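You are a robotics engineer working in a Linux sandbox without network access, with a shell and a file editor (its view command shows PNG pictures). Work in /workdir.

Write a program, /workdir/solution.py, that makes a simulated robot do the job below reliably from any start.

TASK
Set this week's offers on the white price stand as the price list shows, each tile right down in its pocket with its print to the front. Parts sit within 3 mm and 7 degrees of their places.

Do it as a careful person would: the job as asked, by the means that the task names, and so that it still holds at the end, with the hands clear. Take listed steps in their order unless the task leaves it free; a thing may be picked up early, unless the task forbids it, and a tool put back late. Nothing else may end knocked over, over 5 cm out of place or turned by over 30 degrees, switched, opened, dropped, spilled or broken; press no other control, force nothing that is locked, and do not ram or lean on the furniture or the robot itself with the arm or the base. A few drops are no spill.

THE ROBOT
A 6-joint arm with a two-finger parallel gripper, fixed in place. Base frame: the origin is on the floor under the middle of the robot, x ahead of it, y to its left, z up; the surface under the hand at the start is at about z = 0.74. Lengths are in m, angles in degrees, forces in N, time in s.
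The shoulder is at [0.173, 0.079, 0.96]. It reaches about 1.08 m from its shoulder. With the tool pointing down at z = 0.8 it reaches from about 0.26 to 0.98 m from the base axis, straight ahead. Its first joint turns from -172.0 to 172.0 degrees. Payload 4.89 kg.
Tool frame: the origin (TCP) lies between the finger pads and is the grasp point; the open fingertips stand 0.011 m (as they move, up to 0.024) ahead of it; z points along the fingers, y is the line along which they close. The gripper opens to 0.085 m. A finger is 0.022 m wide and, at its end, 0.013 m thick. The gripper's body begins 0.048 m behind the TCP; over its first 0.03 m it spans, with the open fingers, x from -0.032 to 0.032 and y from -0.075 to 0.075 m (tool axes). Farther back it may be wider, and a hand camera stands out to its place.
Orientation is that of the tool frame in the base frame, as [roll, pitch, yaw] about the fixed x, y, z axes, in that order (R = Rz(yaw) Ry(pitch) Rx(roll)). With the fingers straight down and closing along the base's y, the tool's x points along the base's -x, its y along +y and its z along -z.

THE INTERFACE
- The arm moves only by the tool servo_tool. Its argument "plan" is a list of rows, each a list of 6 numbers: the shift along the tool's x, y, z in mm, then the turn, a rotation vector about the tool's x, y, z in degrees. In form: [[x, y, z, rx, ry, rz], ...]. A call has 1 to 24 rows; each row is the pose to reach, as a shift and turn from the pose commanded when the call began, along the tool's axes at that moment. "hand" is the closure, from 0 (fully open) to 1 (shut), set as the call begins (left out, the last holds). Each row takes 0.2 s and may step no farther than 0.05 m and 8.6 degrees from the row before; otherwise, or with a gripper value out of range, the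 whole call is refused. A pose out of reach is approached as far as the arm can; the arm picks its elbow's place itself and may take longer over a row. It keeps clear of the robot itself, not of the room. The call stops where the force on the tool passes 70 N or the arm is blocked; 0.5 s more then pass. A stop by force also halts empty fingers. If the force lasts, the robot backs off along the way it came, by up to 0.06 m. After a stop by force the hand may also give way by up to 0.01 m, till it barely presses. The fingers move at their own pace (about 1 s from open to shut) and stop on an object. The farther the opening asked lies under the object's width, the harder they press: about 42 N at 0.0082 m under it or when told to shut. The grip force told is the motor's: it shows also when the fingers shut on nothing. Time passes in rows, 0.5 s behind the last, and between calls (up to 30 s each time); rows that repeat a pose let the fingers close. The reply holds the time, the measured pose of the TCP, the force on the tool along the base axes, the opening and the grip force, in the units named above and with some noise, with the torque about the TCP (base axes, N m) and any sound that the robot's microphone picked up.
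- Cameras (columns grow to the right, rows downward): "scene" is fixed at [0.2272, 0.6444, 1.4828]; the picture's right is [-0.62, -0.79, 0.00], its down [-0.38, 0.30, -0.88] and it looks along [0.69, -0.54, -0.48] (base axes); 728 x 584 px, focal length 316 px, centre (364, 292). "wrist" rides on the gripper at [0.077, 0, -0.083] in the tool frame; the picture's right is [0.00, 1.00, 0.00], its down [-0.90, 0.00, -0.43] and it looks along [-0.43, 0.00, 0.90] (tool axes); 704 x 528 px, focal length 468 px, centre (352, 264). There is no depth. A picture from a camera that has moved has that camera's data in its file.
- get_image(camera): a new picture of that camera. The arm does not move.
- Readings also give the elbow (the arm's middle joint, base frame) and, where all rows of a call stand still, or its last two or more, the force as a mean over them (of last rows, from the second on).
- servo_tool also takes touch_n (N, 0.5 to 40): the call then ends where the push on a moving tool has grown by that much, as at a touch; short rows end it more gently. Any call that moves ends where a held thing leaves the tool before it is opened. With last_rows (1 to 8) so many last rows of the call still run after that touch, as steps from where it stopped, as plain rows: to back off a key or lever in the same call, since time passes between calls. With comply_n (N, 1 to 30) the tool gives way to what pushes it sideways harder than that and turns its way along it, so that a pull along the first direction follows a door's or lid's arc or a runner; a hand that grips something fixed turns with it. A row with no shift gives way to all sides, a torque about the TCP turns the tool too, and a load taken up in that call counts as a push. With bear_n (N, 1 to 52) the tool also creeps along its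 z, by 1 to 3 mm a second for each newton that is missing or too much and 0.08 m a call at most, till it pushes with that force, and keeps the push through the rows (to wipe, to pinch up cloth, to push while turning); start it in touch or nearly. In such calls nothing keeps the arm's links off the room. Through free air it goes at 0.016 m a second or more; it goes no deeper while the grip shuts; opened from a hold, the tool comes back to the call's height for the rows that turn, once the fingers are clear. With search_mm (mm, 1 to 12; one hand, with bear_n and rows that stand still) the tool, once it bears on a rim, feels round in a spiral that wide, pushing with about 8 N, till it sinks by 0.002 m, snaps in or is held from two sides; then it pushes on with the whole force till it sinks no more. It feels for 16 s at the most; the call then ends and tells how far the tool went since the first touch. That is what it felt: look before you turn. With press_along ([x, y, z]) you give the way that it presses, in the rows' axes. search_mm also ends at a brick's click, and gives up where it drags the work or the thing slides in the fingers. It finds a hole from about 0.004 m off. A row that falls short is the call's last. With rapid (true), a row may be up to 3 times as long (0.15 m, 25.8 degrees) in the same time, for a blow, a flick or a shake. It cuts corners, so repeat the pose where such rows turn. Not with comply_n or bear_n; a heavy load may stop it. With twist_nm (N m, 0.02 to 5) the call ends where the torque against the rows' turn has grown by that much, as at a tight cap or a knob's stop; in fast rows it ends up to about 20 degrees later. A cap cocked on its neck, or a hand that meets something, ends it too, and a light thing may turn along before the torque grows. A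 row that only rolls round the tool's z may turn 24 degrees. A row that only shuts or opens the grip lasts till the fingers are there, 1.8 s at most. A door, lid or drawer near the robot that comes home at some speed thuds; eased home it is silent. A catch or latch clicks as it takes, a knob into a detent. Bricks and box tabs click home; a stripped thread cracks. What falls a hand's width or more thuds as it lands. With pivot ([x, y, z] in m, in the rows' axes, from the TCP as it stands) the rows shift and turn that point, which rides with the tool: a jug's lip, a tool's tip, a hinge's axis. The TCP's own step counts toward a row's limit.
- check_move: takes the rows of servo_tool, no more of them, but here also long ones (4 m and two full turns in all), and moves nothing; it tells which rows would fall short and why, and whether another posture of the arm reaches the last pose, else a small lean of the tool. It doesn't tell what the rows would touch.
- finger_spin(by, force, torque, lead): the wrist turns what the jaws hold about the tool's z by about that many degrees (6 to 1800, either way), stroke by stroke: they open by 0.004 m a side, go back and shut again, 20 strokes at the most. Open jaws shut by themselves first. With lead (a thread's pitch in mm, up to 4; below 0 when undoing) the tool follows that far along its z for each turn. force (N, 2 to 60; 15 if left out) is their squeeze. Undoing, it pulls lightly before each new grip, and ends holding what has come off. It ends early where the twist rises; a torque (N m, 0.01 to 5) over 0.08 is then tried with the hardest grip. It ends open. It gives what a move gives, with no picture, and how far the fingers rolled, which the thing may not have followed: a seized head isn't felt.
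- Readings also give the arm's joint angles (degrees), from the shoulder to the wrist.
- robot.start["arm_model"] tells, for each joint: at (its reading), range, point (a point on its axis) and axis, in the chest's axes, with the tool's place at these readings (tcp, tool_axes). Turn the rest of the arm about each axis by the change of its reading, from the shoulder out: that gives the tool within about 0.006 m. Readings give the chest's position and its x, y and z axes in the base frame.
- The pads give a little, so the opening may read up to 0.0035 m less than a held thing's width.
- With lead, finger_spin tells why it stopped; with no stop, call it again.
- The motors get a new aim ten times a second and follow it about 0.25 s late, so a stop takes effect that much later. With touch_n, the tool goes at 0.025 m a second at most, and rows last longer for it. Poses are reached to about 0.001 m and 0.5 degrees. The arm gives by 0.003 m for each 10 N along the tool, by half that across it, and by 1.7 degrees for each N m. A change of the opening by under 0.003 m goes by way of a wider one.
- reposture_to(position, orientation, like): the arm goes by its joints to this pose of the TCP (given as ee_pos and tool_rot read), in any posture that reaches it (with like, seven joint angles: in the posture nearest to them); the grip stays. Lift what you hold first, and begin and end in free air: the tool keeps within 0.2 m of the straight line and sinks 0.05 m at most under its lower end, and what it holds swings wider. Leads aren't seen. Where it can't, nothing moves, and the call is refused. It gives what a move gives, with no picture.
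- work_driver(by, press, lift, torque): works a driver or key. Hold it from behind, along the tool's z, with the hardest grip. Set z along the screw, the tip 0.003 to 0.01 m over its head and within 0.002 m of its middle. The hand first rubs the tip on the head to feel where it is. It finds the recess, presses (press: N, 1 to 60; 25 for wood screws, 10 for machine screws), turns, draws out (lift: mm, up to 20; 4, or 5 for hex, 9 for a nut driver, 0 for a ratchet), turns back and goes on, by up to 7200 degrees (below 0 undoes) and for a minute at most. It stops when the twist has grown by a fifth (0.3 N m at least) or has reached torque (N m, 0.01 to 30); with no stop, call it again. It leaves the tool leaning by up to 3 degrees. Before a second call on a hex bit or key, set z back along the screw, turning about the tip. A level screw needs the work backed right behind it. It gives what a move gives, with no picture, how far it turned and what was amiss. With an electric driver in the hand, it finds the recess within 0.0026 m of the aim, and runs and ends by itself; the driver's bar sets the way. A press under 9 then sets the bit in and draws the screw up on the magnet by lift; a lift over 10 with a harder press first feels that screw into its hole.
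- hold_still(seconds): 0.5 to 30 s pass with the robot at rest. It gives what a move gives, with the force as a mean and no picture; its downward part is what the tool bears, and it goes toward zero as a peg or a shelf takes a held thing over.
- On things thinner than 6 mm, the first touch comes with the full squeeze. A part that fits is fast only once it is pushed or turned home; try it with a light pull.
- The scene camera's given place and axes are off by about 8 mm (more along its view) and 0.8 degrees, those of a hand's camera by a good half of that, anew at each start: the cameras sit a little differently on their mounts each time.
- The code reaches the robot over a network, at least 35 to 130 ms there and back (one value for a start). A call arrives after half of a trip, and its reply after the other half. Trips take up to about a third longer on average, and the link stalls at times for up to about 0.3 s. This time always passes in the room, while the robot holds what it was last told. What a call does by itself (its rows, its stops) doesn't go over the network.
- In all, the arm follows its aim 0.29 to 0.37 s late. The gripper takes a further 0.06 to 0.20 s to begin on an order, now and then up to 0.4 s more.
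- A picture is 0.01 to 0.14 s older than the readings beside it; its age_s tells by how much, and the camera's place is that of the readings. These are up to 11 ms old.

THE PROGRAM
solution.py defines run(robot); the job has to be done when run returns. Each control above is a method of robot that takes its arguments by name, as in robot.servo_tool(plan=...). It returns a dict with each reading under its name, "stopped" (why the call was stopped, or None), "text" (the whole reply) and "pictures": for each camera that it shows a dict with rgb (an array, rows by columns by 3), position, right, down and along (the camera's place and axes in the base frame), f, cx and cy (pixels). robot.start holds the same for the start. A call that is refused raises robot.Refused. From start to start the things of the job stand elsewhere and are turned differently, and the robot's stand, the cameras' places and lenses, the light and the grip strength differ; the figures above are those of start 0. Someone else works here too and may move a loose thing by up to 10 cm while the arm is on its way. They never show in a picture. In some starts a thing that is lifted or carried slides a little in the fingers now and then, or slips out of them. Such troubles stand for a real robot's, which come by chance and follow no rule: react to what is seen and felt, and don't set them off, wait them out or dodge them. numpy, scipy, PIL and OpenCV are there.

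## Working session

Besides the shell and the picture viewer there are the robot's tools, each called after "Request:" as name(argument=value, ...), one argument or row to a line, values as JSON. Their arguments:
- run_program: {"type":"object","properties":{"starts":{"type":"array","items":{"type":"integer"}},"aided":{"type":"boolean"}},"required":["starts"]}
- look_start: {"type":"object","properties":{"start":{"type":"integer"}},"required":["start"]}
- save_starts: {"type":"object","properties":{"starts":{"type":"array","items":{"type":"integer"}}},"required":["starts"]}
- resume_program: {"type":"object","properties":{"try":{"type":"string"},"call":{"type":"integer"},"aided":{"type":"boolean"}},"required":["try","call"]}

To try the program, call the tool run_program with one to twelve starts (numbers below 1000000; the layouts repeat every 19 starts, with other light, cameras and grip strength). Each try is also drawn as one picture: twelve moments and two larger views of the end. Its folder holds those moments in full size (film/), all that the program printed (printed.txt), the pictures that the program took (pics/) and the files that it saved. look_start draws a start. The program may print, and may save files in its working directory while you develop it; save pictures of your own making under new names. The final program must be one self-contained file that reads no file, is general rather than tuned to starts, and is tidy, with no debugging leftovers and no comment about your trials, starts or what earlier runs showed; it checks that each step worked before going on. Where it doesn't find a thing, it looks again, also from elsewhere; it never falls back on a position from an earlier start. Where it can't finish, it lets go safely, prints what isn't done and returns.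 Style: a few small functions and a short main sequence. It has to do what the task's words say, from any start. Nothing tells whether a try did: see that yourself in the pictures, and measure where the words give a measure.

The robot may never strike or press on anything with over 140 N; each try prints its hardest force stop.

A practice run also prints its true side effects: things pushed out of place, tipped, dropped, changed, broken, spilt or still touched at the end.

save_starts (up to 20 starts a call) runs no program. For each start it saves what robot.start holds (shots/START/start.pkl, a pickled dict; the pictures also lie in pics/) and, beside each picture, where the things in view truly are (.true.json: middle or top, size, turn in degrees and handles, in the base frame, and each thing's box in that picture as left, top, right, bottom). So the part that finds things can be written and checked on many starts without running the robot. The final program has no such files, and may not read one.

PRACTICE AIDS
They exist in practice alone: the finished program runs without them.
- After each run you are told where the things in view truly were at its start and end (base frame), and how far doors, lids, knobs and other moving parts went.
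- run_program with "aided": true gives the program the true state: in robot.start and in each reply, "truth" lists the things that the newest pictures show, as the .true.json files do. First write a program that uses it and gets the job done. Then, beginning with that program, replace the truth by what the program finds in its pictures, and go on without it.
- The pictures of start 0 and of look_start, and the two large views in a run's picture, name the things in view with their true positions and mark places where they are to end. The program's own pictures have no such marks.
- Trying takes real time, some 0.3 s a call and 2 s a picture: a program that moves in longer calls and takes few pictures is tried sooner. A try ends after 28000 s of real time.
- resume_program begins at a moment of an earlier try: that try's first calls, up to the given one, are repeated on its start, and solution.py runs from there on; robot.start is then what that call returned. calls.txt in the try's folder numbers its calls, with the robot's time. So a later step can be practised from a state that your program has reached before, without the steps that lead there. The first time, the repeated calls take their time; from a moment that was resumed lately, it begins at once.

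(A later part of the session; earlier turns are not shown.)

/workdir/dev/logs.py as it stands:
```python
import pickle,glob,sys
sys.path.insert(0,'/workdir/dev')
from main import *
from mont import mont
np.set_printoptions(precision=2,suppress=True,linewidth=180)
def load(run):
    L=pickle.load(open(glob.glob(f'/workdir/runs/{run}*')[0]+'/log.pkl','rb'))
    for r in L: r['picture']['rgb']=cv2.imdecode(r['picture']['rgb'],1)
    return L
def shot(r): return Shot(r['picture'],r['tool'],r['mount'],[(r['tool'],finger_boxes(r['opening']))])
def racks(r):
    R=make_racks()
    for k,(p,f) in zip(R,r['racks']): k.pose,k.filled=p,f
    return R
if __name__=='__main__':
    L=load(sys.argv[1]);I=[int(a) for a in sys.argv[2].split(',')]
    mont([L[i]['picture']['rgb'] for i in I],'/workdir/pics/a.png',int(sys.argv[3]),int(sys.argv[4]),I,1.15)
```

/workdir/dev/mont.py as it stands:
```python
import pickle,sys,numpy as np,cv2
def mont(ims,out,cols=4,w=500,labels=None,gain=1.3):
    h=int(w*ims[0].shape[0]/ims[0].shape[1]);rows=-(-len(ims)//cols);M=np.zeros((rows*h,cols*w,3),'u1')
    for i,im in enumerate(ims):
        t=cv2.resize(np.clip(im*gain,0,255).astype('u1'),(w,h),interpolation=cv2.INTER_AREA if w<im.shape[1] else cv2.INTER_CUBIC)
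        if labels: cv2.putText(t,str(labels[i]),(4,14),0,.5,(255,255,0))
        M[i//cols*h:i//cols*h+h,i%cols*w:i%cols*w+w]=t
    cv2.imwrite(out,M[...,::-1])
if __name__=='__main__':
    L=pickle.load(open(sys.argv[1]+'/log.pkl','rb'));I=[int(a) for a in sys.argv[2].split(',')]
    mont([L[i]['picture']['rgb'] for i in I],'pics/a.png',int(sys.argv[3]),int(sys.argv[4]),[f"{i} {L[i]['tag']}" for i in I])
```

Request:
run_program(
  starts=[2,3,5,9,10,11,15,18],
  aided=true,
)

```text
start 2: the program ran to its end; ended at 2482 s after 987 calls; force stops 0; side effects: ps green on the floor; picture: runs/029_start2/film.png
truly, at the start (base frame, m): price stand middle [0.72, -0.179, 0.816], turned -94.0 degrees; six cans nameplate middle [0.725, 0.182, 0.822], turned -126.0 degrees; number one tile middle [0.676, -0.441, 0.822], turned -72.0 degrees; number two tile middle [0.671, -0.585, 0.78], turned -72.0 degrees; number nine tile middle [0.662, -0.399, 0.822], turned -72.0 degrees; mint water nameplate middle [0.685, 0.211, 0.78], turned -126.0 degrees; number three tile middle [0.628, -0.457, 0.78], turned -72.0 degrees; number eight tile middle [0.69, -0.484, 0.822], turned -72.0 degrees; green tea nameplate middle [0.661, 0.093, 0.822], turned -126.0 degrees; number four tile middle [0.704, -0.527, 0.822], turned -72.0 degrees; number five tile middle [0.657, -0.543, 0.78], turned -72.0 degrees; offer header middle [0.734, 0.108, 0.869], turned -126.0 degrees
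truly, at the end (base frame, m): price stand middle [0.72, -0.179, 0.816], turned -94.0 degrees; six cans nameplate middle [0.639, -0.087, 0.78], turned -94.0 degrees; number one tile middle [0.634, -0.165, 0.78], turned -94.0 degrees; number two tile middle [0.631, -0.207, 0.78], turned -94.0 degrees; number nine tile middle [0.628, -0.262, 0.78], turned -94.0 degrees; mint water nameplate middle [0.689, -0.09, 0.822], turned -94.0 degrees; number three tile middle [0.681, -0.21, 0.822], turned -94.0 degrees; number eight tile middle [0.678, -0.265, 0.822], turned -94.0 degrees; number four tile middle [0.731, -0.213, 0.864], turned -93.0 degrees; number five tile middle [0.728, -0.269, 0.864], turned -93.0 degrees; offer header middle [0.987, -0.019, 0.744], turned -23.0 degrees; number seven tile middle [0.614, -0.415, 0.78], turned -72.0 degrees; jasmine tea nameplate middle [0.62, 0.122, 0.78], turned -126.0 degrees; name holder middle [0.702, 0.131, 0.795], turned -126.0 degrees; number zero tile middle [0.643, -0.5, 0.78], turned -72.0 degrees; digit holder middle [0.677, -0.489, 0.774], turned -72.0 degrees
Trouble with the header for step 4, +0 mm from the middle: the hand has no room to pick it up.
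Trouble with the nameplate for step 3, -86 mm from the middle: it was not found.
Trouble with the header for step 4, +0 mm from the middle: the hand has no room to pick it up.
Trouble with the nameplate for step 3, -86 mm from the middle: it was not found.
Not done: the header for step 4, +0 mm from the middle is not in its pocket.
Not done: the nameplate for step 3, -86 mm from the middle is not in its pocket.

start 3: the program ran to its end; ended at 5603 s after 2340 calls; force stops 0; side effects: none; picture: runs/029_start3/film.png
truly, at the start (base frame, m): price stand middle [0.574, -0.275, 0.816], turned -93.0 degrees; six cans nameplate middle [0.573, 0.118, 0.822], turned -88.0 degrees; number one tile middle [0.484, -0.523, 0.822], turned -68.0 degrees; number two tile middle [0.488, -0.667, 0.78], turned -68.0 degrees; number nine tile middle [0.467, -0.481, 0.822], turned -68.0 degrees; mint water nameplate middle [0.523, 0.116, 0.78], turned -88.0 degrees; number three tile middle [0.438, -0.542, 0.78], turned -68.0 degrees; number eight tile middle [0.501, -0.565, 0.822], turned -68.0 degrees; green tea nameplate middle [0.577, 0.008, 0.822], turned -88.0 degrees; number four tile middle [0.518, -0.606, 0.822], turned -68.0 degrees; number five tile middle [0.471, -0.625, 0.78], turned -68.0 degrees; offer header middle [0.625, 0.065, 0.869], turned -88.0 degrees; jasmine tea nameplate middle [0.527, 0.006, 0.78], turned -88.0 degrees; number seven tile middle [0.421, -0.5, 0.78], turned -68.0 degrees
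truly, at the end (base frame, m): price stand middle [0.574, -0.275, 0.816], turned -93.0 degrees; six cans nameplate middle [0.493, -0.183, 0.78], turned -94.0 degrees; number one tile middle [0.489, -0.261, 0.78], turned -93.0 degrees; number two tile middle [0.486, -0.303, 0.78], turned -93.0 degrees; number nine tile middle [0.483, -0.359, 0.78], turned -93.0 degrees; mint water nameplate middle [0.543, -0.186, 0.822], turned -93.0 degrees; number three tile middle [0.545, -0.255, 0.812], turned -95.0 degrees; number eight tile middle [0.533, -0.362, 0.822], turned -93.0 degrees; green tea nameplate middle [0.593, -0.19, 0.864], turned -93.0 degrees; number four tile middle [0.586, -0.309, 0.864], turned -93.0 degrees; number five tile middle [0.583, -0.365, 0.864], turned -93.0 degrees; offer header middle [0.638, -0.278, 0.911], turned -93.0 degrees; number seven tile middle [0.421, -0.5, 0.78], turned -68.0 degrees; jasmine tea nameplate middle [0.522, 0.006, 0.78], turned -88.0 degrees; number zero tile middle [0.455, -0.583, 0.78], turned -68.0 degrees; digit holder middle [0.488, -0.57, 0.774], turned -68.0 degrees
Trouble with the nameplate for step 3, -86 mm from the middle: it did not go into the pocket.
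Trouble with the nameplate for step 3, -86 mm from the middle: it did not go into the pocket.
Trouble with the nameplate for step 3, -86 mm from the middle: it did not go into the pocket.
Trouble with the nameplate for step 3, -86 mm from the middle: it did not go into the pocket.
Trouble with the nameplate for step 3, -86 mm from the middle: it did not go into the pocket.
Trouble with the nameplate for step 3, -86 mm from the middle: it did not go into the pocket.
Trouble with the nameplate for step 3, -86 mm from the middle: it did not go into the pocket.
Trouble with the nameplate for step 3, -86 mm from the middle: it did not go into the pocket.
Trouble with the nameplate for step 3, -86 mm from the middle: it did not go into the pocket.
Trouble with the digit for step 2, +34 mm from the middle: something was in the way.
Trouble with the digit for step 2, +34 mm from the middle: something was in the way.
Trouble with the digit for step 2, +34 mm from the middle: something was in the way.
Trouble with the digit for step 2, +34 mm from the middle: something was in the way.
Trouble with the digit for step 2, +34 mm from the middle: something was in the way.
Trouble with the digit for step 2, +34 mm from the middle: something was in the way.
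Trouble with the digit for step 2, +34 mm from the middle: something was in the way.
Trouble with the digit for step 2, +34 mm from the middle: something was in the way.
Trouble with the digit for step 2, +34 mm from the middle: something was in the way.
Trouble with the digit for step 2, +34 mm from the middle: something was in the way.
Not done: the digit for step 2, +34 mm from the middle is not in its pocket.

start 5: the program ran to its end; ended at 1265 s after 499 calls; force stops 0; side effects: none; picture: runs/029_start5/film.png
truly, at the start (base frame, m): price stand middle [0.596, -0.164, 0.816], turned -93.0 degrees; six cans nameplate middle [0.561, 0.189, 0.822], turned -96.0 degrees; number one tile middle [0.728, -0.474, 0.822], turned -98.0 degrees; number two tile middle [0.66, -0.601, 0.78], turned -98.0 degrees; number nine tile middle [0.734, -0.429, 0.822], turned -98.0 degrees; mint water nameplate middle [0.512, 0.194, 0.78], turned -96.0 degrees; number three tile middle [0.678, -0.468, 0.78], turned -98.0 degrees; number eight tile middle [0.722, -0.519, 0.822], turned -98.0 degrees; green tea nameplate middle [0.55, 0.079, 0.822], turned -96.0 degrees; number four tile middle [0.716, -0.563, 0.822], turned -98.0 degrees; number five tile middle [0.666, -0.557, 0.78], turned -98.0 degrees; offer header middle [0.606, 0.129, 0.869], turned -96.0 degrees
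truly, at the end (base frame, m): price stand middle [0.596, -0.164, 0.816], turned -93.0 degrees; six cans nameplate middle [0.515, -0.073, 0.78], turned -93.0 degrees; number one tile middle [0.511, -0.151, 0.78], turned -93.0 degrees; number two tile middle [0.508, -0.193, 0.78], turned -93.0 degrees; number nine tile middle [0.505, -0.249, 0.78], turned -93.0 degrees; mint water nameplate middle [0.565, -0.076, 0.822], turned -93.0 degrees; number three tile middle [0.558, -0.196, 0.822], turned -93.0 degrees; number eight tile middle [0.555, -0.252, 0.822], turned -93.0 degrees; green tea nameplate middle [0.615, -0.078, 0.864], turned -93.0 degrees; number four tile middle [0.608, -0.199, 0.864], turned -93.0 degrees; number five tile middle [0.605, -0.254, 0.864], turned -93.0 degrees; offer header middle [0.66, -0.167, 0.911], turned -93.0 degrees; jasmine tea nameplate middle [0.501, 0.084, 0.78], turned -96.0 degrees; name holder middle [0.567, 0.133, 0.795], turned -96.0 degrees

start 9: the program ran to its end; ended at 1834 s after 764 calls; force stops 0; side effects: ps mint on the floor; ps header on the floor; picture: runs/029_start9/film.png
truly, at the start (base frame, m): price stand middle [0.561, -0.222, 0.816], turned -96.0 degrees; six cans nameplate middle [0.518, 0.157, 0.822], turned -98.0 degrees; number one tile middle [0.646, -0.504, 0.822], turned -90.0 degrees; number two tile middle [0.596, -0.639, 0.78], turned -90.0 degrees; number nine tile middle [0.646, -0.459, 0.822], turned -90.0 degrees; mint water nameplate middle [0.469, 0.164, 0.78], turned -98.0 degrees; number three tile middle [0.596, -0.504, 0.78], turned -90.0 degrees; number eight tile middle [0.646, -0.549, 0.822], turned -90.0 degrees; green tea nameplate middle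 [0.503, 0.048, 0.822], turned -98.0 degrees; number four tile middle [0.646, -0.594, 0.822], turned -90.0 degrees; number five tile middle [0.596, -0.594, 0.78], turned -90.0 degrees; offer header middle [0.56, 0.096, 0.869], turned -98.0 degrees
truly, at the end (base frame, m): price stand middle [0.561, -0.222, 0.816], turned -96.0 degrees; six cans nameplate middle [0.484, -0.128, 0.78], turned -96.0 degrees; number one tile middle [0.476, -0.206, 0.78], turned -96.0 degrees; number two tile middle [0.472, -0.247, 0.78], turned -96.0 degrees; number nine tile middle [0.467, -0.303, 0.78], turned -96.0 degrees; mint water nameplate middle [0.379, 0.134, 0.004], turned 169.0 degrees; number three tile middle [0.523, -0.253, 0.822], turned -96.0 degrees; number eight tile middle [0.517, -0.308, 0.822], turned -96.0 degrees; green tea nameplate middle [0.584, -0.138, 0.864], turned -96.0 degrees; number four tile middle [0.572, -0.258, 0.864], turned -96.0 degrees; number five tile middle [0.567, -0.313, 0.864], turned -96.0 degrees; offer header middle [0.093, -0.287, 0.004], turned 16.0 degrees; jasmine tea nameplate middle [0.454, 0.055, 0.78], turned -98.0 degrees; number seven tile middle [0.596, -0.459, 0.78], turned -90.0 degrees; name holder middle [0.522, 0.101, 0.795], turned -98.0 degrees
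Trouble with the header for step 4, +0 mm from the middle: it was not found.
Trouble with the nameplate for step 2, -86 mm from the middle: it was not found.
Trouble with the header for step 4, +0 mm from the middle: it was not found.
Trouble with the nameplate for step 2, -86 mm from the middle: it was not found.
Not done: the header for step 4, +0 mm from the middle is not in its pocket.
Not done: the nameplate for step 2, -86 mm from the middle is not in its pocket.

start 10: the program ran to its end; ended at 2414 s after 973 calls; force stops 0; side effects: ps mint on the floor; picture: runs/029_start10/film.png
truly, at the start (base frame, m): price stand middle [0.674, -0.272, 0.816], turned -96.0 degrees; six cans nameplate middle [0.662, 0.105, 0.822], turned -83.0 degrees; number one tile middle [0.726, -0.541, 0.822], turned -116.0 degrees; number two tile middle [0.623, -0.64, 0.78], turned -116.0 degrees; number nine tile middle [0.746, -0.5, 0.822], turned -116.0 degrees; mint water nameplate middle [0.613, 0.098, 0.78], turned -83.0 degrees; number three tile middle [0.682, -0.519, 0.78], turned -116.0 degrees; number eight tile middle [0.707, -0.581, 0.822], turned -116.0 degrees; green tea nameplate middle [0.676, -0.005, 0.822], turned -83.0 degrees; number four tile middle [0.687, -0.622, 0.822], turned -116.0 degrees; number five tile middle [0.642, -0.6, 0.78], turned -116.0 degrees; offer header middle [0.719, 0.056, 0.869], turned -83.0 degrees
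truly, at the end (base frame, m): price stand middle [0.674, -0.272, 0.816], turned -96.0 degrees; six cans nameplate middle [0.598, -0.178, 0.78], turned -95.0 degrees; number one tile middle [0.59, -0.255, 0.78], turned -96.0 degrees; number two tile middle [0.585, -0.297, 0.78], turned -96.0 degrees; number nine tile middle [0.58, -0.353, 0.78], turned -96.0 degrees; mint water nameplate middle [1.009, 0.068, 0.028], turned 170.0 degrees; number three tile middle [0.635, -0.302, 0.822], turned -96.0 degrees; number eight tile middle [0.63, -0.357, 0.822], turned -96.0 degrees; green tea nameplate middle [0.697, -0.188, 0.864], turned -95.0 degrees; number four tile middle [0.685, -0.307, 0.864], turned -96.0 degrees; number five tile middle [0.679, -0.363, 0.864], turned -95.0 degrees; offer header middle [0.738, -0.279, 0.911], turned -96.0 degrees; jasmine tea nameplate middle [0.627, -0.011, 0.78], turned -83.0 degrees; number seven tile middle [0.7, -0.478, 0.78], turned -116.0 degrees; number zero tile middle [0.661, -0.559, 0.78], turned -116.0 degrees
Trouble with the digit for step 1, -8 mm from the middle: it is not in the fingers.
Trouble with the digit for step 1, +90 mm from the middle: something was in the way.
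Trouble with the digit for step 2, +90 mm from the middle: it is not in the fingers.
Trouble with the nameplate for step 2, -86 mm from the middle: it was not found.
Trouble with the nameplate for step 2, -86 mm from the middle: it was not found.
Not done: the nameplate for step 2, -86 mm from the middle is not in its pocket.

start 11: the program ran to its end; ended at 2286 s after 848 calls; force stops 0; side effects: none; picture: runs/029_start11/film.png
truly, at the start (base frame, m): price stand middle [0.466, -0.332, 0.816], turned -90.0 degrees; six cans nameplate middle [0.518, 0.025, 0.822], turned -108.0 degrees; number one tile middle [0.592, -0.612, 0.822], turned -108.0 degrees; number two tile middle [0.503, -0.725, 0.78], turned -108.0 degrees; number nine tile middle [0.606, -0.57, 0.822], turned -108.0 degrees; mint water nameplate middle [0.471, 0.04, 0.78], turned -108.0 degrees; number three tile middle [0.545, -0.597, 0.78], turned -108.0 degrees; number eight tile middle [0.578, -0.655, 0.822], turned -108.0 degrees; green tea nameplate middle [0.485, -0.08, 0.822], turned -108.0 degrees; number four tile middle [0.564, -0.698, 0.822], turned -108.0 degrees; number five tile middle [0.517, -0.682, 0.78], turned -108.0 degrees; offer header middle [0.549, -0.043, 0.869], turned -108.0 degrees
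truly, at the end (base frame, m): price stand middle [0.466, -0.332, 0.816], turned -90.0 degrees; six cans nameplate middle [0.38, -0.246, 0.78], turned -90.0 degrees; number one tile middle [0.38, -0.323, 0.78], turned -90.0 degrees; number two tile middle [0.38, -0.366, 0.78], turned -90.0 degrees; number nine tile middle [0.38, -0.422, 0.78], turned -90.0 degrees; mint water nameplate middle [0.43, -0.245, 0.822], turned -90.0 degrees; number three tile middle [0.43, -0.366, 0.822], turned -90.0 degrees; number eight tile middle [0.43, -0.422, 0.822], turned -90.0 degrees; green tea nameplate middle [0.48, -0.245, 0.864], turned -90.0 degrees; number four tile middle [0.48, -0.366, 0.864], turned -90.0 degrees; number five tile middle [0.48, -0.422, 0.864], turned -90.0 degrees; offer header middle [0.53, -0.332, 0.911], turned -90.0 degrees; jasmine tea nameplate middle [0.437, -0.065, 0.78], turned -108.0 degrees; number seven tile middle [0.562, -0.555, 0.78], turned -108.0 degrees
Trouble with the digit for step 2, +90 mm from the middle: the pocket was not felt.
Trouble with the nameplate for step 1, -86 mm from the middle: it is not in the fingers.

start 15: the program ran to its end; ended at 16650 s after 14579 calls; force stops 0; side effects: ps on the floor; picture: runs/029_start15/film.png
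truly, at the start (base frame, m): price stand middle [0.636, -0.222, 0.816], turned -92.0 degrees; six cans nameplate middle [0.657, 0.129, 0.822], turned -72.0 degrees; number one tile middle [0.594, -0.483, 0.822], turned -105.0 degrees; number two tile middle [0.511, -0.6, 0.78], turned -105.0 degrees; number nine tile middle [0.606, -0.439, 0.822], turned -105.0 degrees; mint water nameplate middle [0.61, 0.113, 0.78], turned -72.0 degrees; number three tile middle [0.546, -0.47, 0.78], turned -105.0 degrees; number eight tile middle [0.583, -0.526, 0.822], turned -105.0 degrees; green tea nameplate middle [0.692, 0.025, 0.822], turned -72.0 degrees; number four tile middle [0.571, -0.57, 0.822], turned -105.0 degrees; number five tile middle [0.523, -0.557, 0.78], turned -105.0 degrees; offer header middle [0.722, 0.093, 0.869], turned -72.0 degrees; jasmine tea nameplate middle [0.644, 0.009, 0.78], turned -72.0 degrees; name holder middle [0.685, 0.08, 0.795], turned -72.0 degrees
truly, at the end (base frame, m): price stand middle [0.636, -0.222, 0.816], turned -92.0 degrees; six cans nameplate middle [0.553, -0.133, 0.78], turned -92.0 degrees; number one tile middle [0.55, -0.211, 0.78], turned -92.0 degrees; number two tile middle [0.549, -0.253, 0.78], turned -92.0 degrees; number nine tile middle [0.548, -0.309, 0.78], turned -92.0 degrees; mint water nameplate middle [0.603, -0.135, 0.822], turned -92.0 degrees; number three tile middle [0.6, -0.254, 0.822], turned -92.0 degrees; number eight tile middle [0.635, -0.282, 0.004], turned 99.0 degrees; green tea nameplate middle [0.653, -0.136, 0.864], turned -92.0 degrees; number four tile middle [0.65, -0.256, 0.864], turned -92.0 degrees; number five tile middle [0.648, -0.312, 0.864], turned -92.0 degrees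; offer header middle [0.7, -0.223, 0.911], turned -92.0 degrees; number seven tile middle [0.558, -0.426, 0.78], turned -105.0 degrees; jasmine tea nameplate middle [0.644, 0.009, 0.78], turned -72.0 degrees; number zero tile middle [0.534, -0.513, 0.78], turned -105.0 degrees; digit holder middle [0.569, -0.522, 0.774], turned -105.0 degrees
Trouble with the digit for step 2, +90 mm from the middle: it was not found.
Trouble with the nameplate for step 2, -86 mm from the middle: it is not in the fingers.
Trouble with the nameplate for step 2, -86 mm from the middle: it is not in the fingers.
Trouble with the nameplate for step 2, -86 mm from the middle: it is not in the fingers.
Trouble with the nameplate for step 2, -86 mm from the middle: it is not in the fingers.
Trouble with the digit for step 2, +90 mm from the middle: it was not found.
Not done: the digit for step 2, +90 mm from the middle is not in its pocket.

start 18: the program ran to its end; ended at 2458 s after 1014 calls; force stops 0; side effects: none; picture: runs/029_start18/film.png
truly, at the start (base frame, m): price stand middle [0.564, -0.167, 0.816], turned -82.0 degrees; six cans nameplate middle [0.536, 0.202, 0.822], turned -93.0 degrees; number one tile middle [0.676, -0.464, 0.822], turned -100.0 degrees; number two tile middle [0.602, -0.588, 0.78], turned -100.0 degrees; number nine tile middle [0.684, -0.42, 0.822], turned -100.0 degrees; mint water nameplate middle [0.486, 0.205, 0.78], turned -93.0 degrees; number three tile middle [0.626, -0.455, 0.78], turned -100.0 degrees; number eight tile middle [0.667, -0.509, 0.822], turned -100.0 degrees; green tea nameplate middle [0.531, 0.092, 0.822], turned -93.0 degrees; number four tile middle [0.659, -0.553, 0.822], turned -100.0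 degrees; number five tile middle [0.61, -0.544, 0.78], turned -100.0 degrees; offer header middle [0.583, 0.145, 0.869], turned -93.0 degrees; number seven tile middle [0.634, -0.411, 0.78], turned -100.0 degrees; number zero tile middle [0.618, -0.5, 0.78], turned -100.0 degrees; price list middle [0.894, -0.384, 0.953], turned -90.0 degrees; digit holder middle [0.654, -0.506, 0.774], turned -100.0 degrees
truly, at the end (base frame, m): price stand middle [0.564, -0.167, 0.816], turned -82.0 degrees; six cans nameplate middle [0.466, -0.094, 0.78], turned -82.0 degrees; number one tile middle [0.478, -0.171, 0.78], turned -82.0 degrees; number two tile middle [0.484, -0.212, 0.78], turned -82.0 degrees; number nine tile middle [0.492, -0.268, 0.78], turned -82.0 degrees; mint water nameplate middle [0.516, -0.086, 0.822], turned -81.0 degrees; number three tile middle [0.533, -0.205, 0.822], turned -82.0 degrees; number eight tile middle [0.542, -0.26, 0.822], turned -82.0 degrees; green tea nameplate middle [0.565, -0.079, 0.864], turned -81.0 degrees; number four tile middle [0.583, -0.198, 0.864], turned -82.0 degrees; number five tile middle [0.591, -0.253, 0.864], turned -82.0 degrees; offer header middle [0.627, -0.157, 0.911], turned -82.0 degrees; jasmine tea nameplate middle [0.485, 0.095, 0.78], turned -93.0 degrees; number seven tile middle [0.634, -0.411, 0.78], turned -100.0 degrees
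Trouble with the digit for step 1, +34 mm from the middle: it did not go into the pocket.
Trouble with the digit for step 1, +34 mm from the middle: it is not in the fingers.
Trouble with the nameplate for step 2, -86 mm from the middle: the name holder could not be measured.
```

```bash
cd /workdir; python3 dev/rs.py 029 | sed -E 's/ top\[[^]]*\]/ top/g; s/( \| #[0-9]+ q0\.[0-2][0-9]* *(\[[^]]*\] t[0-9]+ e[0-9.]+)?)+/ |~/g; s/( F1[0-9]| lip[+-][0-9.]+){4,}/ FFF/g; s/ call [0-9]+//g' | cut -c1-1100
```

```text
== 029_start10
 lost@39 | #18 q0.91 [-9, -88, 23] t39 e0.9 w34 2>36 goal ok
D digit1,+34 | #26 q0.82 [167, -6, 5] t90 e1.2 ? w34 43>46 top F14 F14 F12 ok | #33 q0.83 [0, 64, 138] t0 e1.3 w8 0>0 goal F14 F14 F14 ok !!DONE F16 !!something was in the way. | #42 q0.83 [221, 94, 54] t0 e1.2 ok ok
D digit2,+90 | #53 q0.8 [273, 49, 27] t0 e0.9 w8 4>4 goal lost@371 | #60 q0.86 [77, -75, 26] t180 e0.4 w8 0>0 top ok | #67 q0.72 [-1, 64, 138] t180 e1.0 w8 38>51 top F14 ok | #74 q0.83 [-30, 64, 155] t90 e1.1 w8 47>42 goal ok !!DONE ok lip+1.8 ok
D heade4,+0 | #86 q0.69 [-210, 8, 93] t36 e1.2 | #92 q0.78 [-236, 36, 146] t36 e1.3 w8 33>6 top lip+1.2 ok !!DONE ok
D namep2,-86 |~| #108 q0.52 [-374, -52, 65] t0 e57.9 | #114 q0.52 [-361, -100, 23] t0 e49.2 |~| #126 q0.4 [-85, 12, 111] t0 e89.9 | #132 q0.52 [-88, -39, 66] t0 e67.6 |~!!it was not found. !!FAILED
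D namep3,-86 | #157 q0.85 [-110, 22, 110] t0 e0.7 w8 1>1 goal ok !!DONE !!1 undone | #165 q0.47 [-267, -26, 65] t0 e52.3 | #171 q0.5 [-265, -26, 65] t0 e53.6 | #177 q0.51 [-375, -51, 65] t0 e58.3 | #183 q0.5 [-362, -99, 23] t0 e49.4 |~!!it was not found. !!1 undone !!the nameplate for step 2, -86 mm from the middle is not in its pocket.
== 029_start11
 lip+3.0 ok
D digit1,+34 | #19 q0.66 [177, 80, 12] t0 e11.2 | #25 q0.64 [178, 80, 11] t0 e10.3 | #31 q0.93 [177, 80, 1] t0 e0.8 w8 21>21 goal ok !!DONE ok ok
D digit2,+90 | #43 q0.98 [205, 30, 4] t61 e1.3 w34 8>53 top lip-7.4 !!the pocket was not felt. | #50 q0.92 [198, 21, 5] t90 e0.8 w34 2>2 top | #57 q0.88 [-1, 103, 156] t90 e0.6 w34 37>52 goal ok !!DONE ok ok
D heade4,+0 | #69 q0.74 [-47, 83, 152] t0 e1.2 w8 0>0 top ok !!DONE lost@431 | #77 q0.89 [-406, -107, 4] t90 e0.7 w56 1>1 top | #84 q0.9 [-279, 122, 114] t90 e1.4 w56 40>49 top lip+1.7 ok | #91 q0.73 [-264, 75, 144] t90 e1.0 w8 53>36 goal ok
D namep2,-86 | #99 q0.9 [-432, -137, 5] t90 e1.2 ? w56 0>0 top | #106 q0.91 [-295, 68, 114] t90 e0.8 ? w56 40>49 top lip+1.6 ok | #113 q0.81 [-316, 92, 144] t90 e0.8 w8 42>46 top ok | #120 q0.84 [-291, 85, 96] t0 e0.6 w8 0>0 goal lip+7.1 ok !!DONE
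D namep3,-86 | #128 q0.92 [-109, 17, 114] t90 e1.4 ? w56 43>46 top lip+1.9 ok | #135 q0.83 [-263, 75, 144] t90 e1.7 w8 51>38 goal lip+1.7 ok !!DONE !!0 undone
== 029_start15
 ok
D digit1,+34 | #19 q0.91 [136, -127, 4] t90 e0.5 ? w34 0>0 top | #26 q0.92 [0, 48, 156] t90 e0.5 ? w56 4>4 top | #33 q0.92 [0, 101, 156] t90 e0.4 ? w34 38>52 top ok | #40 q0.85 [2, 64, 138] t180 e0.4 w8 41>48 top ok | #47 q0.93 [28, 64, 155] t90 e0.5 w8 51>38 goal ok !!DONE ok ok
D digit2,+90 | #59 q0.34 [247, -85, 23] t0 e45.5 | #65 q0.42 [261, -35, 53] t0 e47.5 |~| #83 q0.32 [34, 12, 110] t0 e53.9 | #89 q0.41 [89, 13, 98] t0 e58.7 |~!!it was not found. !!FAILED ok ok
D heade4,+0 | #118 q0.92 [-16, 70, 152] t0 e0.4 w8 0>0 top F11 ok !!DONE ok
D namep2,-86 | #128 q0.66 [-185, -110, 8] t180 e19.8 | #134 q0.94 [-179, -118, 0] t180 e0.5 w8 45>44 top lost@8826 | #140 q0.93 [-179, -118, 0] t180 e0.3 w8 44>45 top lost@11377 | #146 q0.93 [-179, -118, 0] t180 e0.3 w8 45>44 top UNREACH UNREACH lost@14138 | #152 q0.91 [-179, -118, 0] t180 e0.4 w8 43>46 top lost@14269 | #158 q0.94 [-178, -122, 0] w8 0>0 top ok | #165 q0.91 [-315, 76, 96] t180 e0.3 w8 45>44 top ok | #172 q0.84 [-344, 65, 144] t90 e0.6 w8 51>38 goal ok !!DONE
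D namep3,-86 | #180 q0.91 [-116, 23, 110] t0 e1.0 w8 2>2 goal ok !!DONE !!1 undone | #188 q0.35 [251, -74, 0] t0 e41.7 | #194 q0.34 [247, -83, 29] t0 e45.7 |~!!it was not found. !!1 undone !!the digit for step 2, +90 mm from the middle is not in its pocket.
== 029_start18
 ok
D digit1,+34 | #19 q0.96 [174, -68, 4] t90 e0.9 ? w56 10>10 top | #26 q0.96 [1, 103, 156] t90 e1.0 ? w34 43>46 top ok | #33 q0.88 [0, 64, 138] t180 e0.7 w8 41>48 top lip+2.8 ok | #40 q0.96 [-29, 64, 155] t90 e0.6 w8 49>40 goal FFF F6 FFF F5 !!it did not go into the pocket. | #47 q0.97 [29, 64, 155] t90 e0.8 w8 53>36 goal lost@327 | #53 q0.99 [-39, 64, 156] t90 e0.7 ? w34 45>43 top ok | #60 q0.9 [-1, 64, 138] t0 e0.9 w8 0>0 goal FFF ok !!DONE ok ok
D digit2,+90 | #72 q0.94 [198, -57, 4] t90 e0.8 w56 4>4 top | #79 q0.95 [-1, 47, 156] t90 e0.9 w34 45>44 goal lip+1.3 ok !!DONE ok ok
D heade4,+0 | #91 q0.99 [-223, 71, 110] t0 e1.1 w8 0>0 top ok !!DONE ok
D namep2,-86 | #101 q0.96 [-283, -117, 4] t90 e0.9 ? NOPLAN nudged | #107 q0.96 [-294, -77, 4] t90 e0.8 ? w56 8>8 top !!the name holder could not be measured. | #128 q0.96 [-294, -78, 4] t90 e0.6 ? w56 4>4 top | #135 q0.98 [-298, 103, 114] t90 e0.9 ? w56 40>49 top lip+2.7 ok | #142 q0.93 [-280, 59, 144] t90 e1.0 w8 46>43 goal ok !!DONE
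D namep3,-86 | #150 q0.93 [-96, 32, 110] t0 e0.9 w8 3>3 goal ok !!DONE !!0 undone
== 029_start2
 ok
D digit1,+34 | #19 q0.9 [165, -14, 0] t0 e1.3 NOPLAN nudged | #25 q0.91 [166, 49, 5] t90 e1.3 NOPLAN nudged | #31 q0.88 [208, 31, 5] t90 e1.3 w34 2>2 top | #37 q0.88 [-1, 48, 156] t90 e1.2 w34 26>63 top UNREACH UNREACH UNREACH UNREACH UNREACH nudged | #42 q0.93 [-2, 23, 112] t29 e1.1 w34 14>15 top ok | #49 q0.91 [0, 64, 138] t0 e1.2 w8 0>0 goal ok !!DONE ok ok
D digit2,+90 | #61 q0.9 [241, 64, 5] t90 e1.4 w56 0>1 top | #67 q0.93 [0, 46, 156] t90 e0.9 w34 42>47 goal lip+2.1 F13 F14 ok !!DONE ok ok
D heade4,+0 | #79 q0.96 [-145, 246, 4] t90 e1.4 w66 1>1 top UNREACH UNREACH UNREACH UNREACH UNREACH UNREACH UNREACH UNREACH UNREACH UNREACH UNREACH UNREACH UNREACH UNREACH UNREACH UNREACH UNREACH UNREACH UNREACH UNREACH UNREACH UNREACH UNREACH UNREACH UNREACH UNREACH UNREACH UNREACH UNREACH UNREACH UNREACH UNREACH UNREACH UNREACH UNREACH UNREACH UNREACH !!the hand has no room to pick it up. !!FAILED ok
D namep2,-86 | #88 q0.97 [-211, -45, 115] t90 e1.3 ? w56 44>45 top lip+1.7 ok | #95 q0.87 [27, 64, 186] t90 e0.7 w8 52>37 goal ok !!DONE
D namep3,-86 | #103 q0.5 [-86, 11, 108] t0 e67.0 | #109 q0.5 [-88, 11, 107] t0 e67.1 | #115 q0.54 [-267, -78, 69] t0 e49.3 | #121 q0.51 [-268, -80, 65] t0 e49.9 |~!!it was not found. !!FAILED !!2 undone | #157 q0.97 [-146, 246, 5] t90 e1.3 w66 2>2 top UNREACH UNREACH UNREACH UNREACH UNREACH UNREACH UNREACH UNREACH UNREACH UNREACH UNREACH UNREACH UNREACH UNREACH UNREACH UNREACH UNREACH UNREACH UNREACH UNREACH UNREACH UNREACH UNREACH UNREACH UNREACH UNREACH UNREACH UNREACH UNREACH UNREACH UNREACH UNREACH UNREACH UNREACH UNREACH UNREACH UNREACH !!the hand has no room to pick it up. | #163 q0.49 [-88, 11, 107] t0 e67.2 | #169 q0.53 [-87, 11, 107] t0 e67.8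 | #175 q0.5 [-271, -78, 66] t0 e46.1 | #181 q0.49 [-268, -80, 65] t0 e48.9 |~!!it was not found. !!2 undone !!the header for step 4, +0 mm from the middle is not in its pocket. !!the nameplate for step 3, -86 mm from the middle is not in its pocket.
== 029_start3
 ok
D digit1,+34 | #19 q0.94 [165, -25, 4] t90 e0.4 NOPLAN nudged | #25 q0.91 [213, 12, 4] t90 e0.2 w56 0>0 top | #31 q0.97 [0, 102, 156] t90 e0.6 w34 38>51 top ok | #38 q0.9 [1, 64, 138] t0 e0.5 w8 0>0 goal ok !!DONE ok ok
D digit2,+90 | #50 q0.83 [224, 17, 4] t90 e0.3 w34 0>0 top | #56 q0.97 [0, 101, 156] t90 e0.7 w34 48>41 goal ok !!DONE ok ok
D heade4,+0 | #68 q0.98 [-308, 170, 5] t90 e0.7 ? w66 0>0 top | #75 q0.84 [-1, 41, 156] t90 e0.2 ? w66 45>44 top ok | #82 q0.93 [-33, 64, 223] t90 e0.7 w8 46>43 top F10 ok !!DONE ok
D namep2,-86 | #92 q0.92 [-321, -34, 28] t39 e0.3 ? w8 39>1 top ok | #99 q0.92 [-342, 30, 96] t0 e0.9 w8 0>0 goal ok !!DONE
D namep3,-86 | #112 q0.75 [-282, -18, 55] t8 e2.1 w8 11>2 goal FFF !!it did not go into the pocket. | #119 q0.78 [-282, -15, 54] t10 e0.3 w8 10>0 goal FFF !!it did not go into the pocket. | #126 q0.79 [-283, -16, 55] t10 e0.3 w8 11>3 goal FFF !!it did not go into the pocket. | #133 q0.77 [-282, -15, 55] t10 e0.3 w8 11>2 goal FFF !!it did not go into the pocket. | #140 q0.76 [-283, -16, 55] t10 e0.5 w8 11>1 goal FFF !!it did not go into the pocket. | #147 q0.77 [-282, -16, 55] t10 e1.0 w8 11>0 goal FFF !!it did not go into the pocket. | #154 q0.77 [-282, -16, 55] t10 e0.6 w8 10>0 goal FFF !!it did not go into the pocket. | #161 q0.76 [-283, -16, 55] t10 e0.5 w8 10>0 goal FFF !!it did not go into the pocket. | #168 q0.77 [-283, -16, 55] t10 e0.6 w8 10>0 goal FFF !!it did not go into the pocket. | #175 q0.72 [-283, -15, 54] t10 e0.8 w8 8>0 goal FFF F4 F3 ok !!DONE like0.14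 like0.11 !!2 undone | #183 q0.94 [-21, -58, 72] t90 e0.2 ? w34 45>44 top !!something was in the way. | #190 q0.91 [-21, -58, 72] t90 e0.5 ? w34 42>48 top !!something was in the way. | #197 q0.9 [-21, -57, 72] t90 e0.3
== 029_start5
 ok
D digit1,+34 | #19 q0.86 [190, 42, 0] t0 e0.8 w8 11>11 goal ok !!DONE ok ok
D digit2,+90 | #31 q0.86 [194, -10, 4] t90 e1.2 w56 1>0 top | #38 q0.85 [1, 103, 156] t90 e1.0 w34 44>45 goal F14 ok !!DONE ok ok
D heade4,+0 | #50 q0.93 [-255, 4, 110] t0 e0.5 w8 2>2 top ok !!DONE ok
D namep2,-86 | #60 q0.85 [-334, -93, 26] t0 e1.2 w8 0>0 goal ok !!DONE
D namep3,-86 | #68 q0.81 [-108, 48, 153] t43 e1.1 w8 46>20 goal ok !!DONE !!0 undone
== 029_start9
 ok
D digit1,+34 | #19 q0.88 [170, 29, 0] t0 e0.3 w8 22>22 goal ok !!DONE ok ok
D digit2,+90 | #31 q0.86 [301, 116, 68] t0 e0.3 w8 0>0 goal ok !!DONE ok ok
D heade4,+0 |~!!it was not found. !!FAILED ok
D namep2,-86 |~!!it was not found. !!FAILED
D namep3,-86 | #129 q0.91 [-105, 7, 110] t0 e0.1 w8 0>0 goal ok !!DONE !!2 undone |~!!it was not found. | #179 q0.44 [-263, -88, 65] t0 e55.3 | #185 q0.52 [-262, -88, 65] t0 e56.5 | #191 q0.48 [-262, -88, 65] t0 e56.7 | #197 q0.51 [-262, -88, 65] t0 e56.5 |~!!it was not found. !!2 undone !!the header for step 4, +0 mm from the middle is not in its pocket. !!the nameplate for step 2, -86 mm from the middle is not in its pocket.
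```

```bash
cd /workdir; grep -n -A14 'fit_loose 134' runs/029_start15/out.txt | cut -c1-330; grep -n -A14 'fit_loose 152' runs/029_start15/out.txt | cut -c1-330; awk 'NR>660 && NR<760 && NR%6==0' runs/029_start15/calls.txt | tr '\n' ';'; sed -n '3000,3003p' runs/029_start15/calls.txt; wc -l runs/029_start15/out.txt; ls runs/029_start15
```

```text
121:  fit_loose 134 [505.5  -42.99 748.21] q 0.94 [-178.73 -117.91    0.07   -0.04   -0.13  111.13] mint water nameplate [ 0.5 -0.1 -0.3] tilt 180 (24s)
122-  locate 134 [-178.77 -117.96   56.07 -148.44  101.77    0.05] True (107s)
123-  plans 134 18 8.0 lean 45 44 name holder (2, 0) [-28.   0.  48. 127.  -0. 127.] (8s)
124-PRINT Trouble with the nameplate for step 2, -86 mm from the middle: it is not in the fingers. call 8826
125-  likeliest 140 [512.3 -43.8 784. ] 0.43 
126-  fit_loose 140 [484.3 -63.8 830. ] q 0.93 [-178.66 -117.79   -0.17    0.     -0.04  111.1 ] mint water nameplate [ 0.3  0.  -0. ] tilt 180 (17s)
127-  locate 140 [-178.67 -117.81   55.83 -148.42  101.82    0.02] True (38s)
128-  plans 140 18 8.0 lean 44 45 name holder (2, 0) [-28.   0.  48. 127.  -0. 127.] 
129-PRINT Trouble with the nameplate for step 2, -86 mm from the middle: it is not in the fingers. call 11377
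130-  likeliest 146 [510.5 -43.9 784. ] 0.43 
131-  fit_loose 146 [482.5 -63.9 830. ] q 0.93 [-178.57 -117.71   -0.24    0.05   -0.01  111.13] mint water nameplate [0.3 0.1 0. ] tilt 180 (17s)
132-  locate 146 [-178.55 -117.75   55.76 -148.44  101.77    0.06] True (42s)
133-  plans 146 18 8.0 lean 45 44 name holder (2, 0) [-28.   0.  48. 127.  -0. 127.] 
134-  check would fall short: row 7 (row 7: the arm would meet the robot's body; short by 0.06 m and 0.0 degrees; another posture of the arm reaches the last pose)
135-  check would fall short: row 7 (row 7: the arm would meet the robot's body; short by 0.06 m and 0.0 degrees; another posture of the arm reaches the last pose)
138:  fit_loose 152 [481.3 -62.1 830. ] q 0.91 [-178.57 -117.9    -0.3    -0.09   -0.03  111.17] mint water nameplate [0.4 0.1 0.1] tilt 180 (17s)
139-  locate 152 [-178.62 -117.87   55.7   148.47 -101.72    0.06] True (40s)
140-  plans 152 18 8.0 lean 43 46 name holder (2, 0) [-28.   0.  48. 127.  -0. 127.] 
141-PRINT Trouble with the nameplate for step 2, -86 mm from the middle: it is not in the fingers. call 14269
142-  likeliest 158 [510.4 -45.3 784. ] 0.43 
143-  fit_loose 158 [490.4 -53.3 830. ] q 0.94 [-177.73 -122.23   -0.18   -0.12   -0.17  111.07]  (19s)
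144-  locate 158 [-177.81 -122.26   55.82 -148.41  101.86    0.  ] True (41s)
145-  plans 158 18 8.0 lean 0 0 name holder (2, 0) [ -0.   0.  56.   0. 180.   0.] 
146-  take 158 the nameplate for step 2, -86 mm from the middle opening 7.9 (28s)
147-  fit_rack 159 name  [-0.44  0.58 -0.15] 0.87 
148-    LIP 96.0 False [-0.59 -4.66 13.71 -0.    0.03  0.  ] call 14307
149-    PUSH 96.0 True [ 1.42 -0.28 -0.2   0.1   0.03  0.  ] call 14311
150-  likeliest 165 [717.2  97.4 872. ] 0.62 
151-  fit_loose 165 [717.2 105.4 830. ] q 0.91 [-315.43   76.11   95.55    0.62    0.07   19.7 ] mint water nameplate [ 0.3 -0.2  0.3] tilt 180 (16s)
152-  locate 165 [-315.36   75.82  151.55  -30.79  177.31    0.01] True (42s)
666 1569.2 s servo_tool;672 1575.5 s servo_tool;678 1581.7 s servo_tool;684 1587.9 s servo_tool;690 1594.3 s servo_tool;696 1600.3 s servo_tool;702 1606.5 s servo_tool;708 1613.2 s servo_tool;714 1619.6 s servo_tool;720 1626.0 s servo_tool;726 1632.5 s servo_tool;732 1638.7 s servo_tool;738 1645.1 s servo_tool;744 1651.5 s servo_tool;750 1657.5 s servo_tool;756 1663.7 s servo_tool;3000 4018.7 s servo_tool
3001 4019.8 s servo_tool
3002 4020.8 s servo_tool
3003 4021.9 s servo_tool
219 runs/029_start15/out.txt
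calls.txt
film
film.png
log.pkl
out.txt
pics
printed.txt
solution.py
```

```bash
cd /workdir; grep -A32 'fit_loose 119' runs/029_start3/out.txt | cut -c1-170; grep -A12 'fit_loose 190' runs/029_start3/out.txt | cut -c1-200; cd dev; python3 logs.py 029_start3 115,116,117,118,120,176,177,179,180,181,182,183 4 400
```

```text
  fit_loose 119 [585.3  31.9 830. ] q 0.78 [-281.53  -15.33   54.46    0.84  -16.3  -173.99] green tea nameplate [ 0.3 -0.   0.1] tilt 10 (42s)
  locate 119 [-281.53  -15.33   54.46  -10.7    -0.55    5.26] True (65s)
  plans 119 18 8.0 lean 10 0 stand (2, -86.5) [0. 0. 0. 0. 0. 0.] 
  take 119 the nameplate for step 3, -86 mm from the middle opening 8.1 (22s)
  fit_rack 120 stand [-0.05  0.01  0.02] 0.78 
    LIP 96.0 False [ 1.61 -4.49 20.24  0.2  -1.28 -0.4 ] call 833
    PUSH 96.0 False [ 1.08  4.65 10.47  1.1  -0.78  0.21] call 837
    LIP 96.0 False [ 1.04 -4.5  13.74 -0.1  -1.58 -0.2 ] call 841
    PUSH 96.0 False [ 1.08  3.56 11.8   0.7  -1.98 -0.09] call 845
    LIP 96.0 False [ 0.47 -6.21 14.25 -0.7   0.02 -0.2 ] call 849
    PUSH 96.0 False [ 0.64  0.92 12.53 -0.4  -0.28  0.2 ] call 853
    LIP 96.0 False [-0.07 -5.87 13.4  -0.9   0.02 -0.2 ] call 857
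    PUSH 96.0 False [ 0.76 -0.69 13.74 -0.7  -0.08 -0.2 ] call 861
    LIP 96.0 False [ 0.32 -5.85 13.71 -0.7   0.22 -0.3 ] call 865
    PUSH 96.0 False [-0.48 -2.1  14.09 -0.7   0.02 -0.3 ] call 869
    LIP 96.0 False [ 0.42 -5.76 13.95 -0.8   0.12 -0.3 ] call 873
    PUSH 96.0 False [ 0.59  0.24 13.75 -0.8   0.02 -0.1 ] call 877
    LIP 96.0 False [-0.44 -6.42 14.   -0.8   0.12 -0.1 ] call 881
    PUSH 96.0 False [-0.13 -2.61 13.99 -0.8  -0.08 -0.1 ] call 885
    LIP 96.0 False [ 0.02 -5.88 14.15 -0.7   0.22 -0.1 ] call 889
    PUSH 96.0 False [-2.27 -1.21 13.76 -0.8   0.32 -0.1 ] call 893
    LIP 96.0 False [-0.02 -6.1  13.94 -0.7  -0.08 -0.1 ] call 897
    PUSH 96.0 False [ 1.57 -0.7  13.9  -0.7  -0.08 -0.1 ] call 901
PRINT Trouble with the nameplate for step 3, -86 mm from the middle: it did not go into the pocket. call 902
    touch 5 short by [ 0.4  -0.69  4.51] at [-308.99   -5.36  113.01  168.31    7.73   -0.11] call 909
  likeliest 126 [582.   13.7 832. ] 1.12 
  fit_loose 126 [586.   33.7 830. ] q 0.79 [-282.59  -15.53   54.64  -11.01   -0.45    5.27] green tea nameplate [ 0.3 -0.1 -0. ] tilt 10 (32s)
  locate 126 [-282.59  -15.53   54.64  -11.01   -0.45    5.27] True (58s)
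  plans 126 18 8.0 lean 11 3 stand (2, -86.5) [0. 0. 0. 0. 0. 0.] (7s)
  take 126 the nameplate for step 3, -86 mm from the middle opening 8.3 (21s)
  fit_rack 127 stand [-0.01 -0.07 -0.01] 0.76 
    LIP 96.0 False [-0.14 -6.55 21.29 -0.8   0.22 -0.33] call 951
    PUSH 96.0 False [-0.27 -0.44 14.04 -0.7   0.12 -0.33] call 955
  fit_loose 190 [ 507.7 -249.8  830. ] q 0.91 [-21.39 -57.52  71.91   0.67 126.51 127.44] number three tile [ 0.5  0.2 -0. ] tilt 90 (27s)
  locate 190 [ -20.79   -1.52   72.32   -0.68 -127.44  126.51] False (46s)
  plans 190 6 34.0 lean 42 48 name holder (2, 0) [0. 0. 0. 0. 0. 0.] (9s)
  take 190 the digit for step 2, +34 mm from the middle opening 34.0 (17s)
  fit_rack 191 name  [0.11 0.01 0.02] 0.72 
    touch 4 short by [23.3   1.4  23.39] at [-30.56  -7.18 231.01 -98.57  99.15  44.65] call 1925
PRINT Trouble with the digit for step 2, +34 mm from the middle: something was in the way. call 1925
    touch 5 short by [-6.72  0.45  8.07] at [ -21.84  -66.17   86.71 -103.28 -101.64  -39.53] call 1932
  likeliest 197 [ 545.  -253.3  820. ] 4.15 
  fit_loose 197 [ 509.  -249.3  830. ] q 0.9 [-21.12 -57.26  71.8    0.19 126.76 127.44] number three tile [0.2 0.3 0.2] tilt 90 (18s)
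  locate 197 [ -20.86   -1.26   72.1    -0.4  -127.53  126.85] False (32s)
  plans 197 6 34.0 lean 46 44 name holder (2, 0) [0. 0. 0. 0. 0. 0.] (6s)
  take 197 the digit for step 2, +34 mm from the middle opening 33.9 (17s)
```

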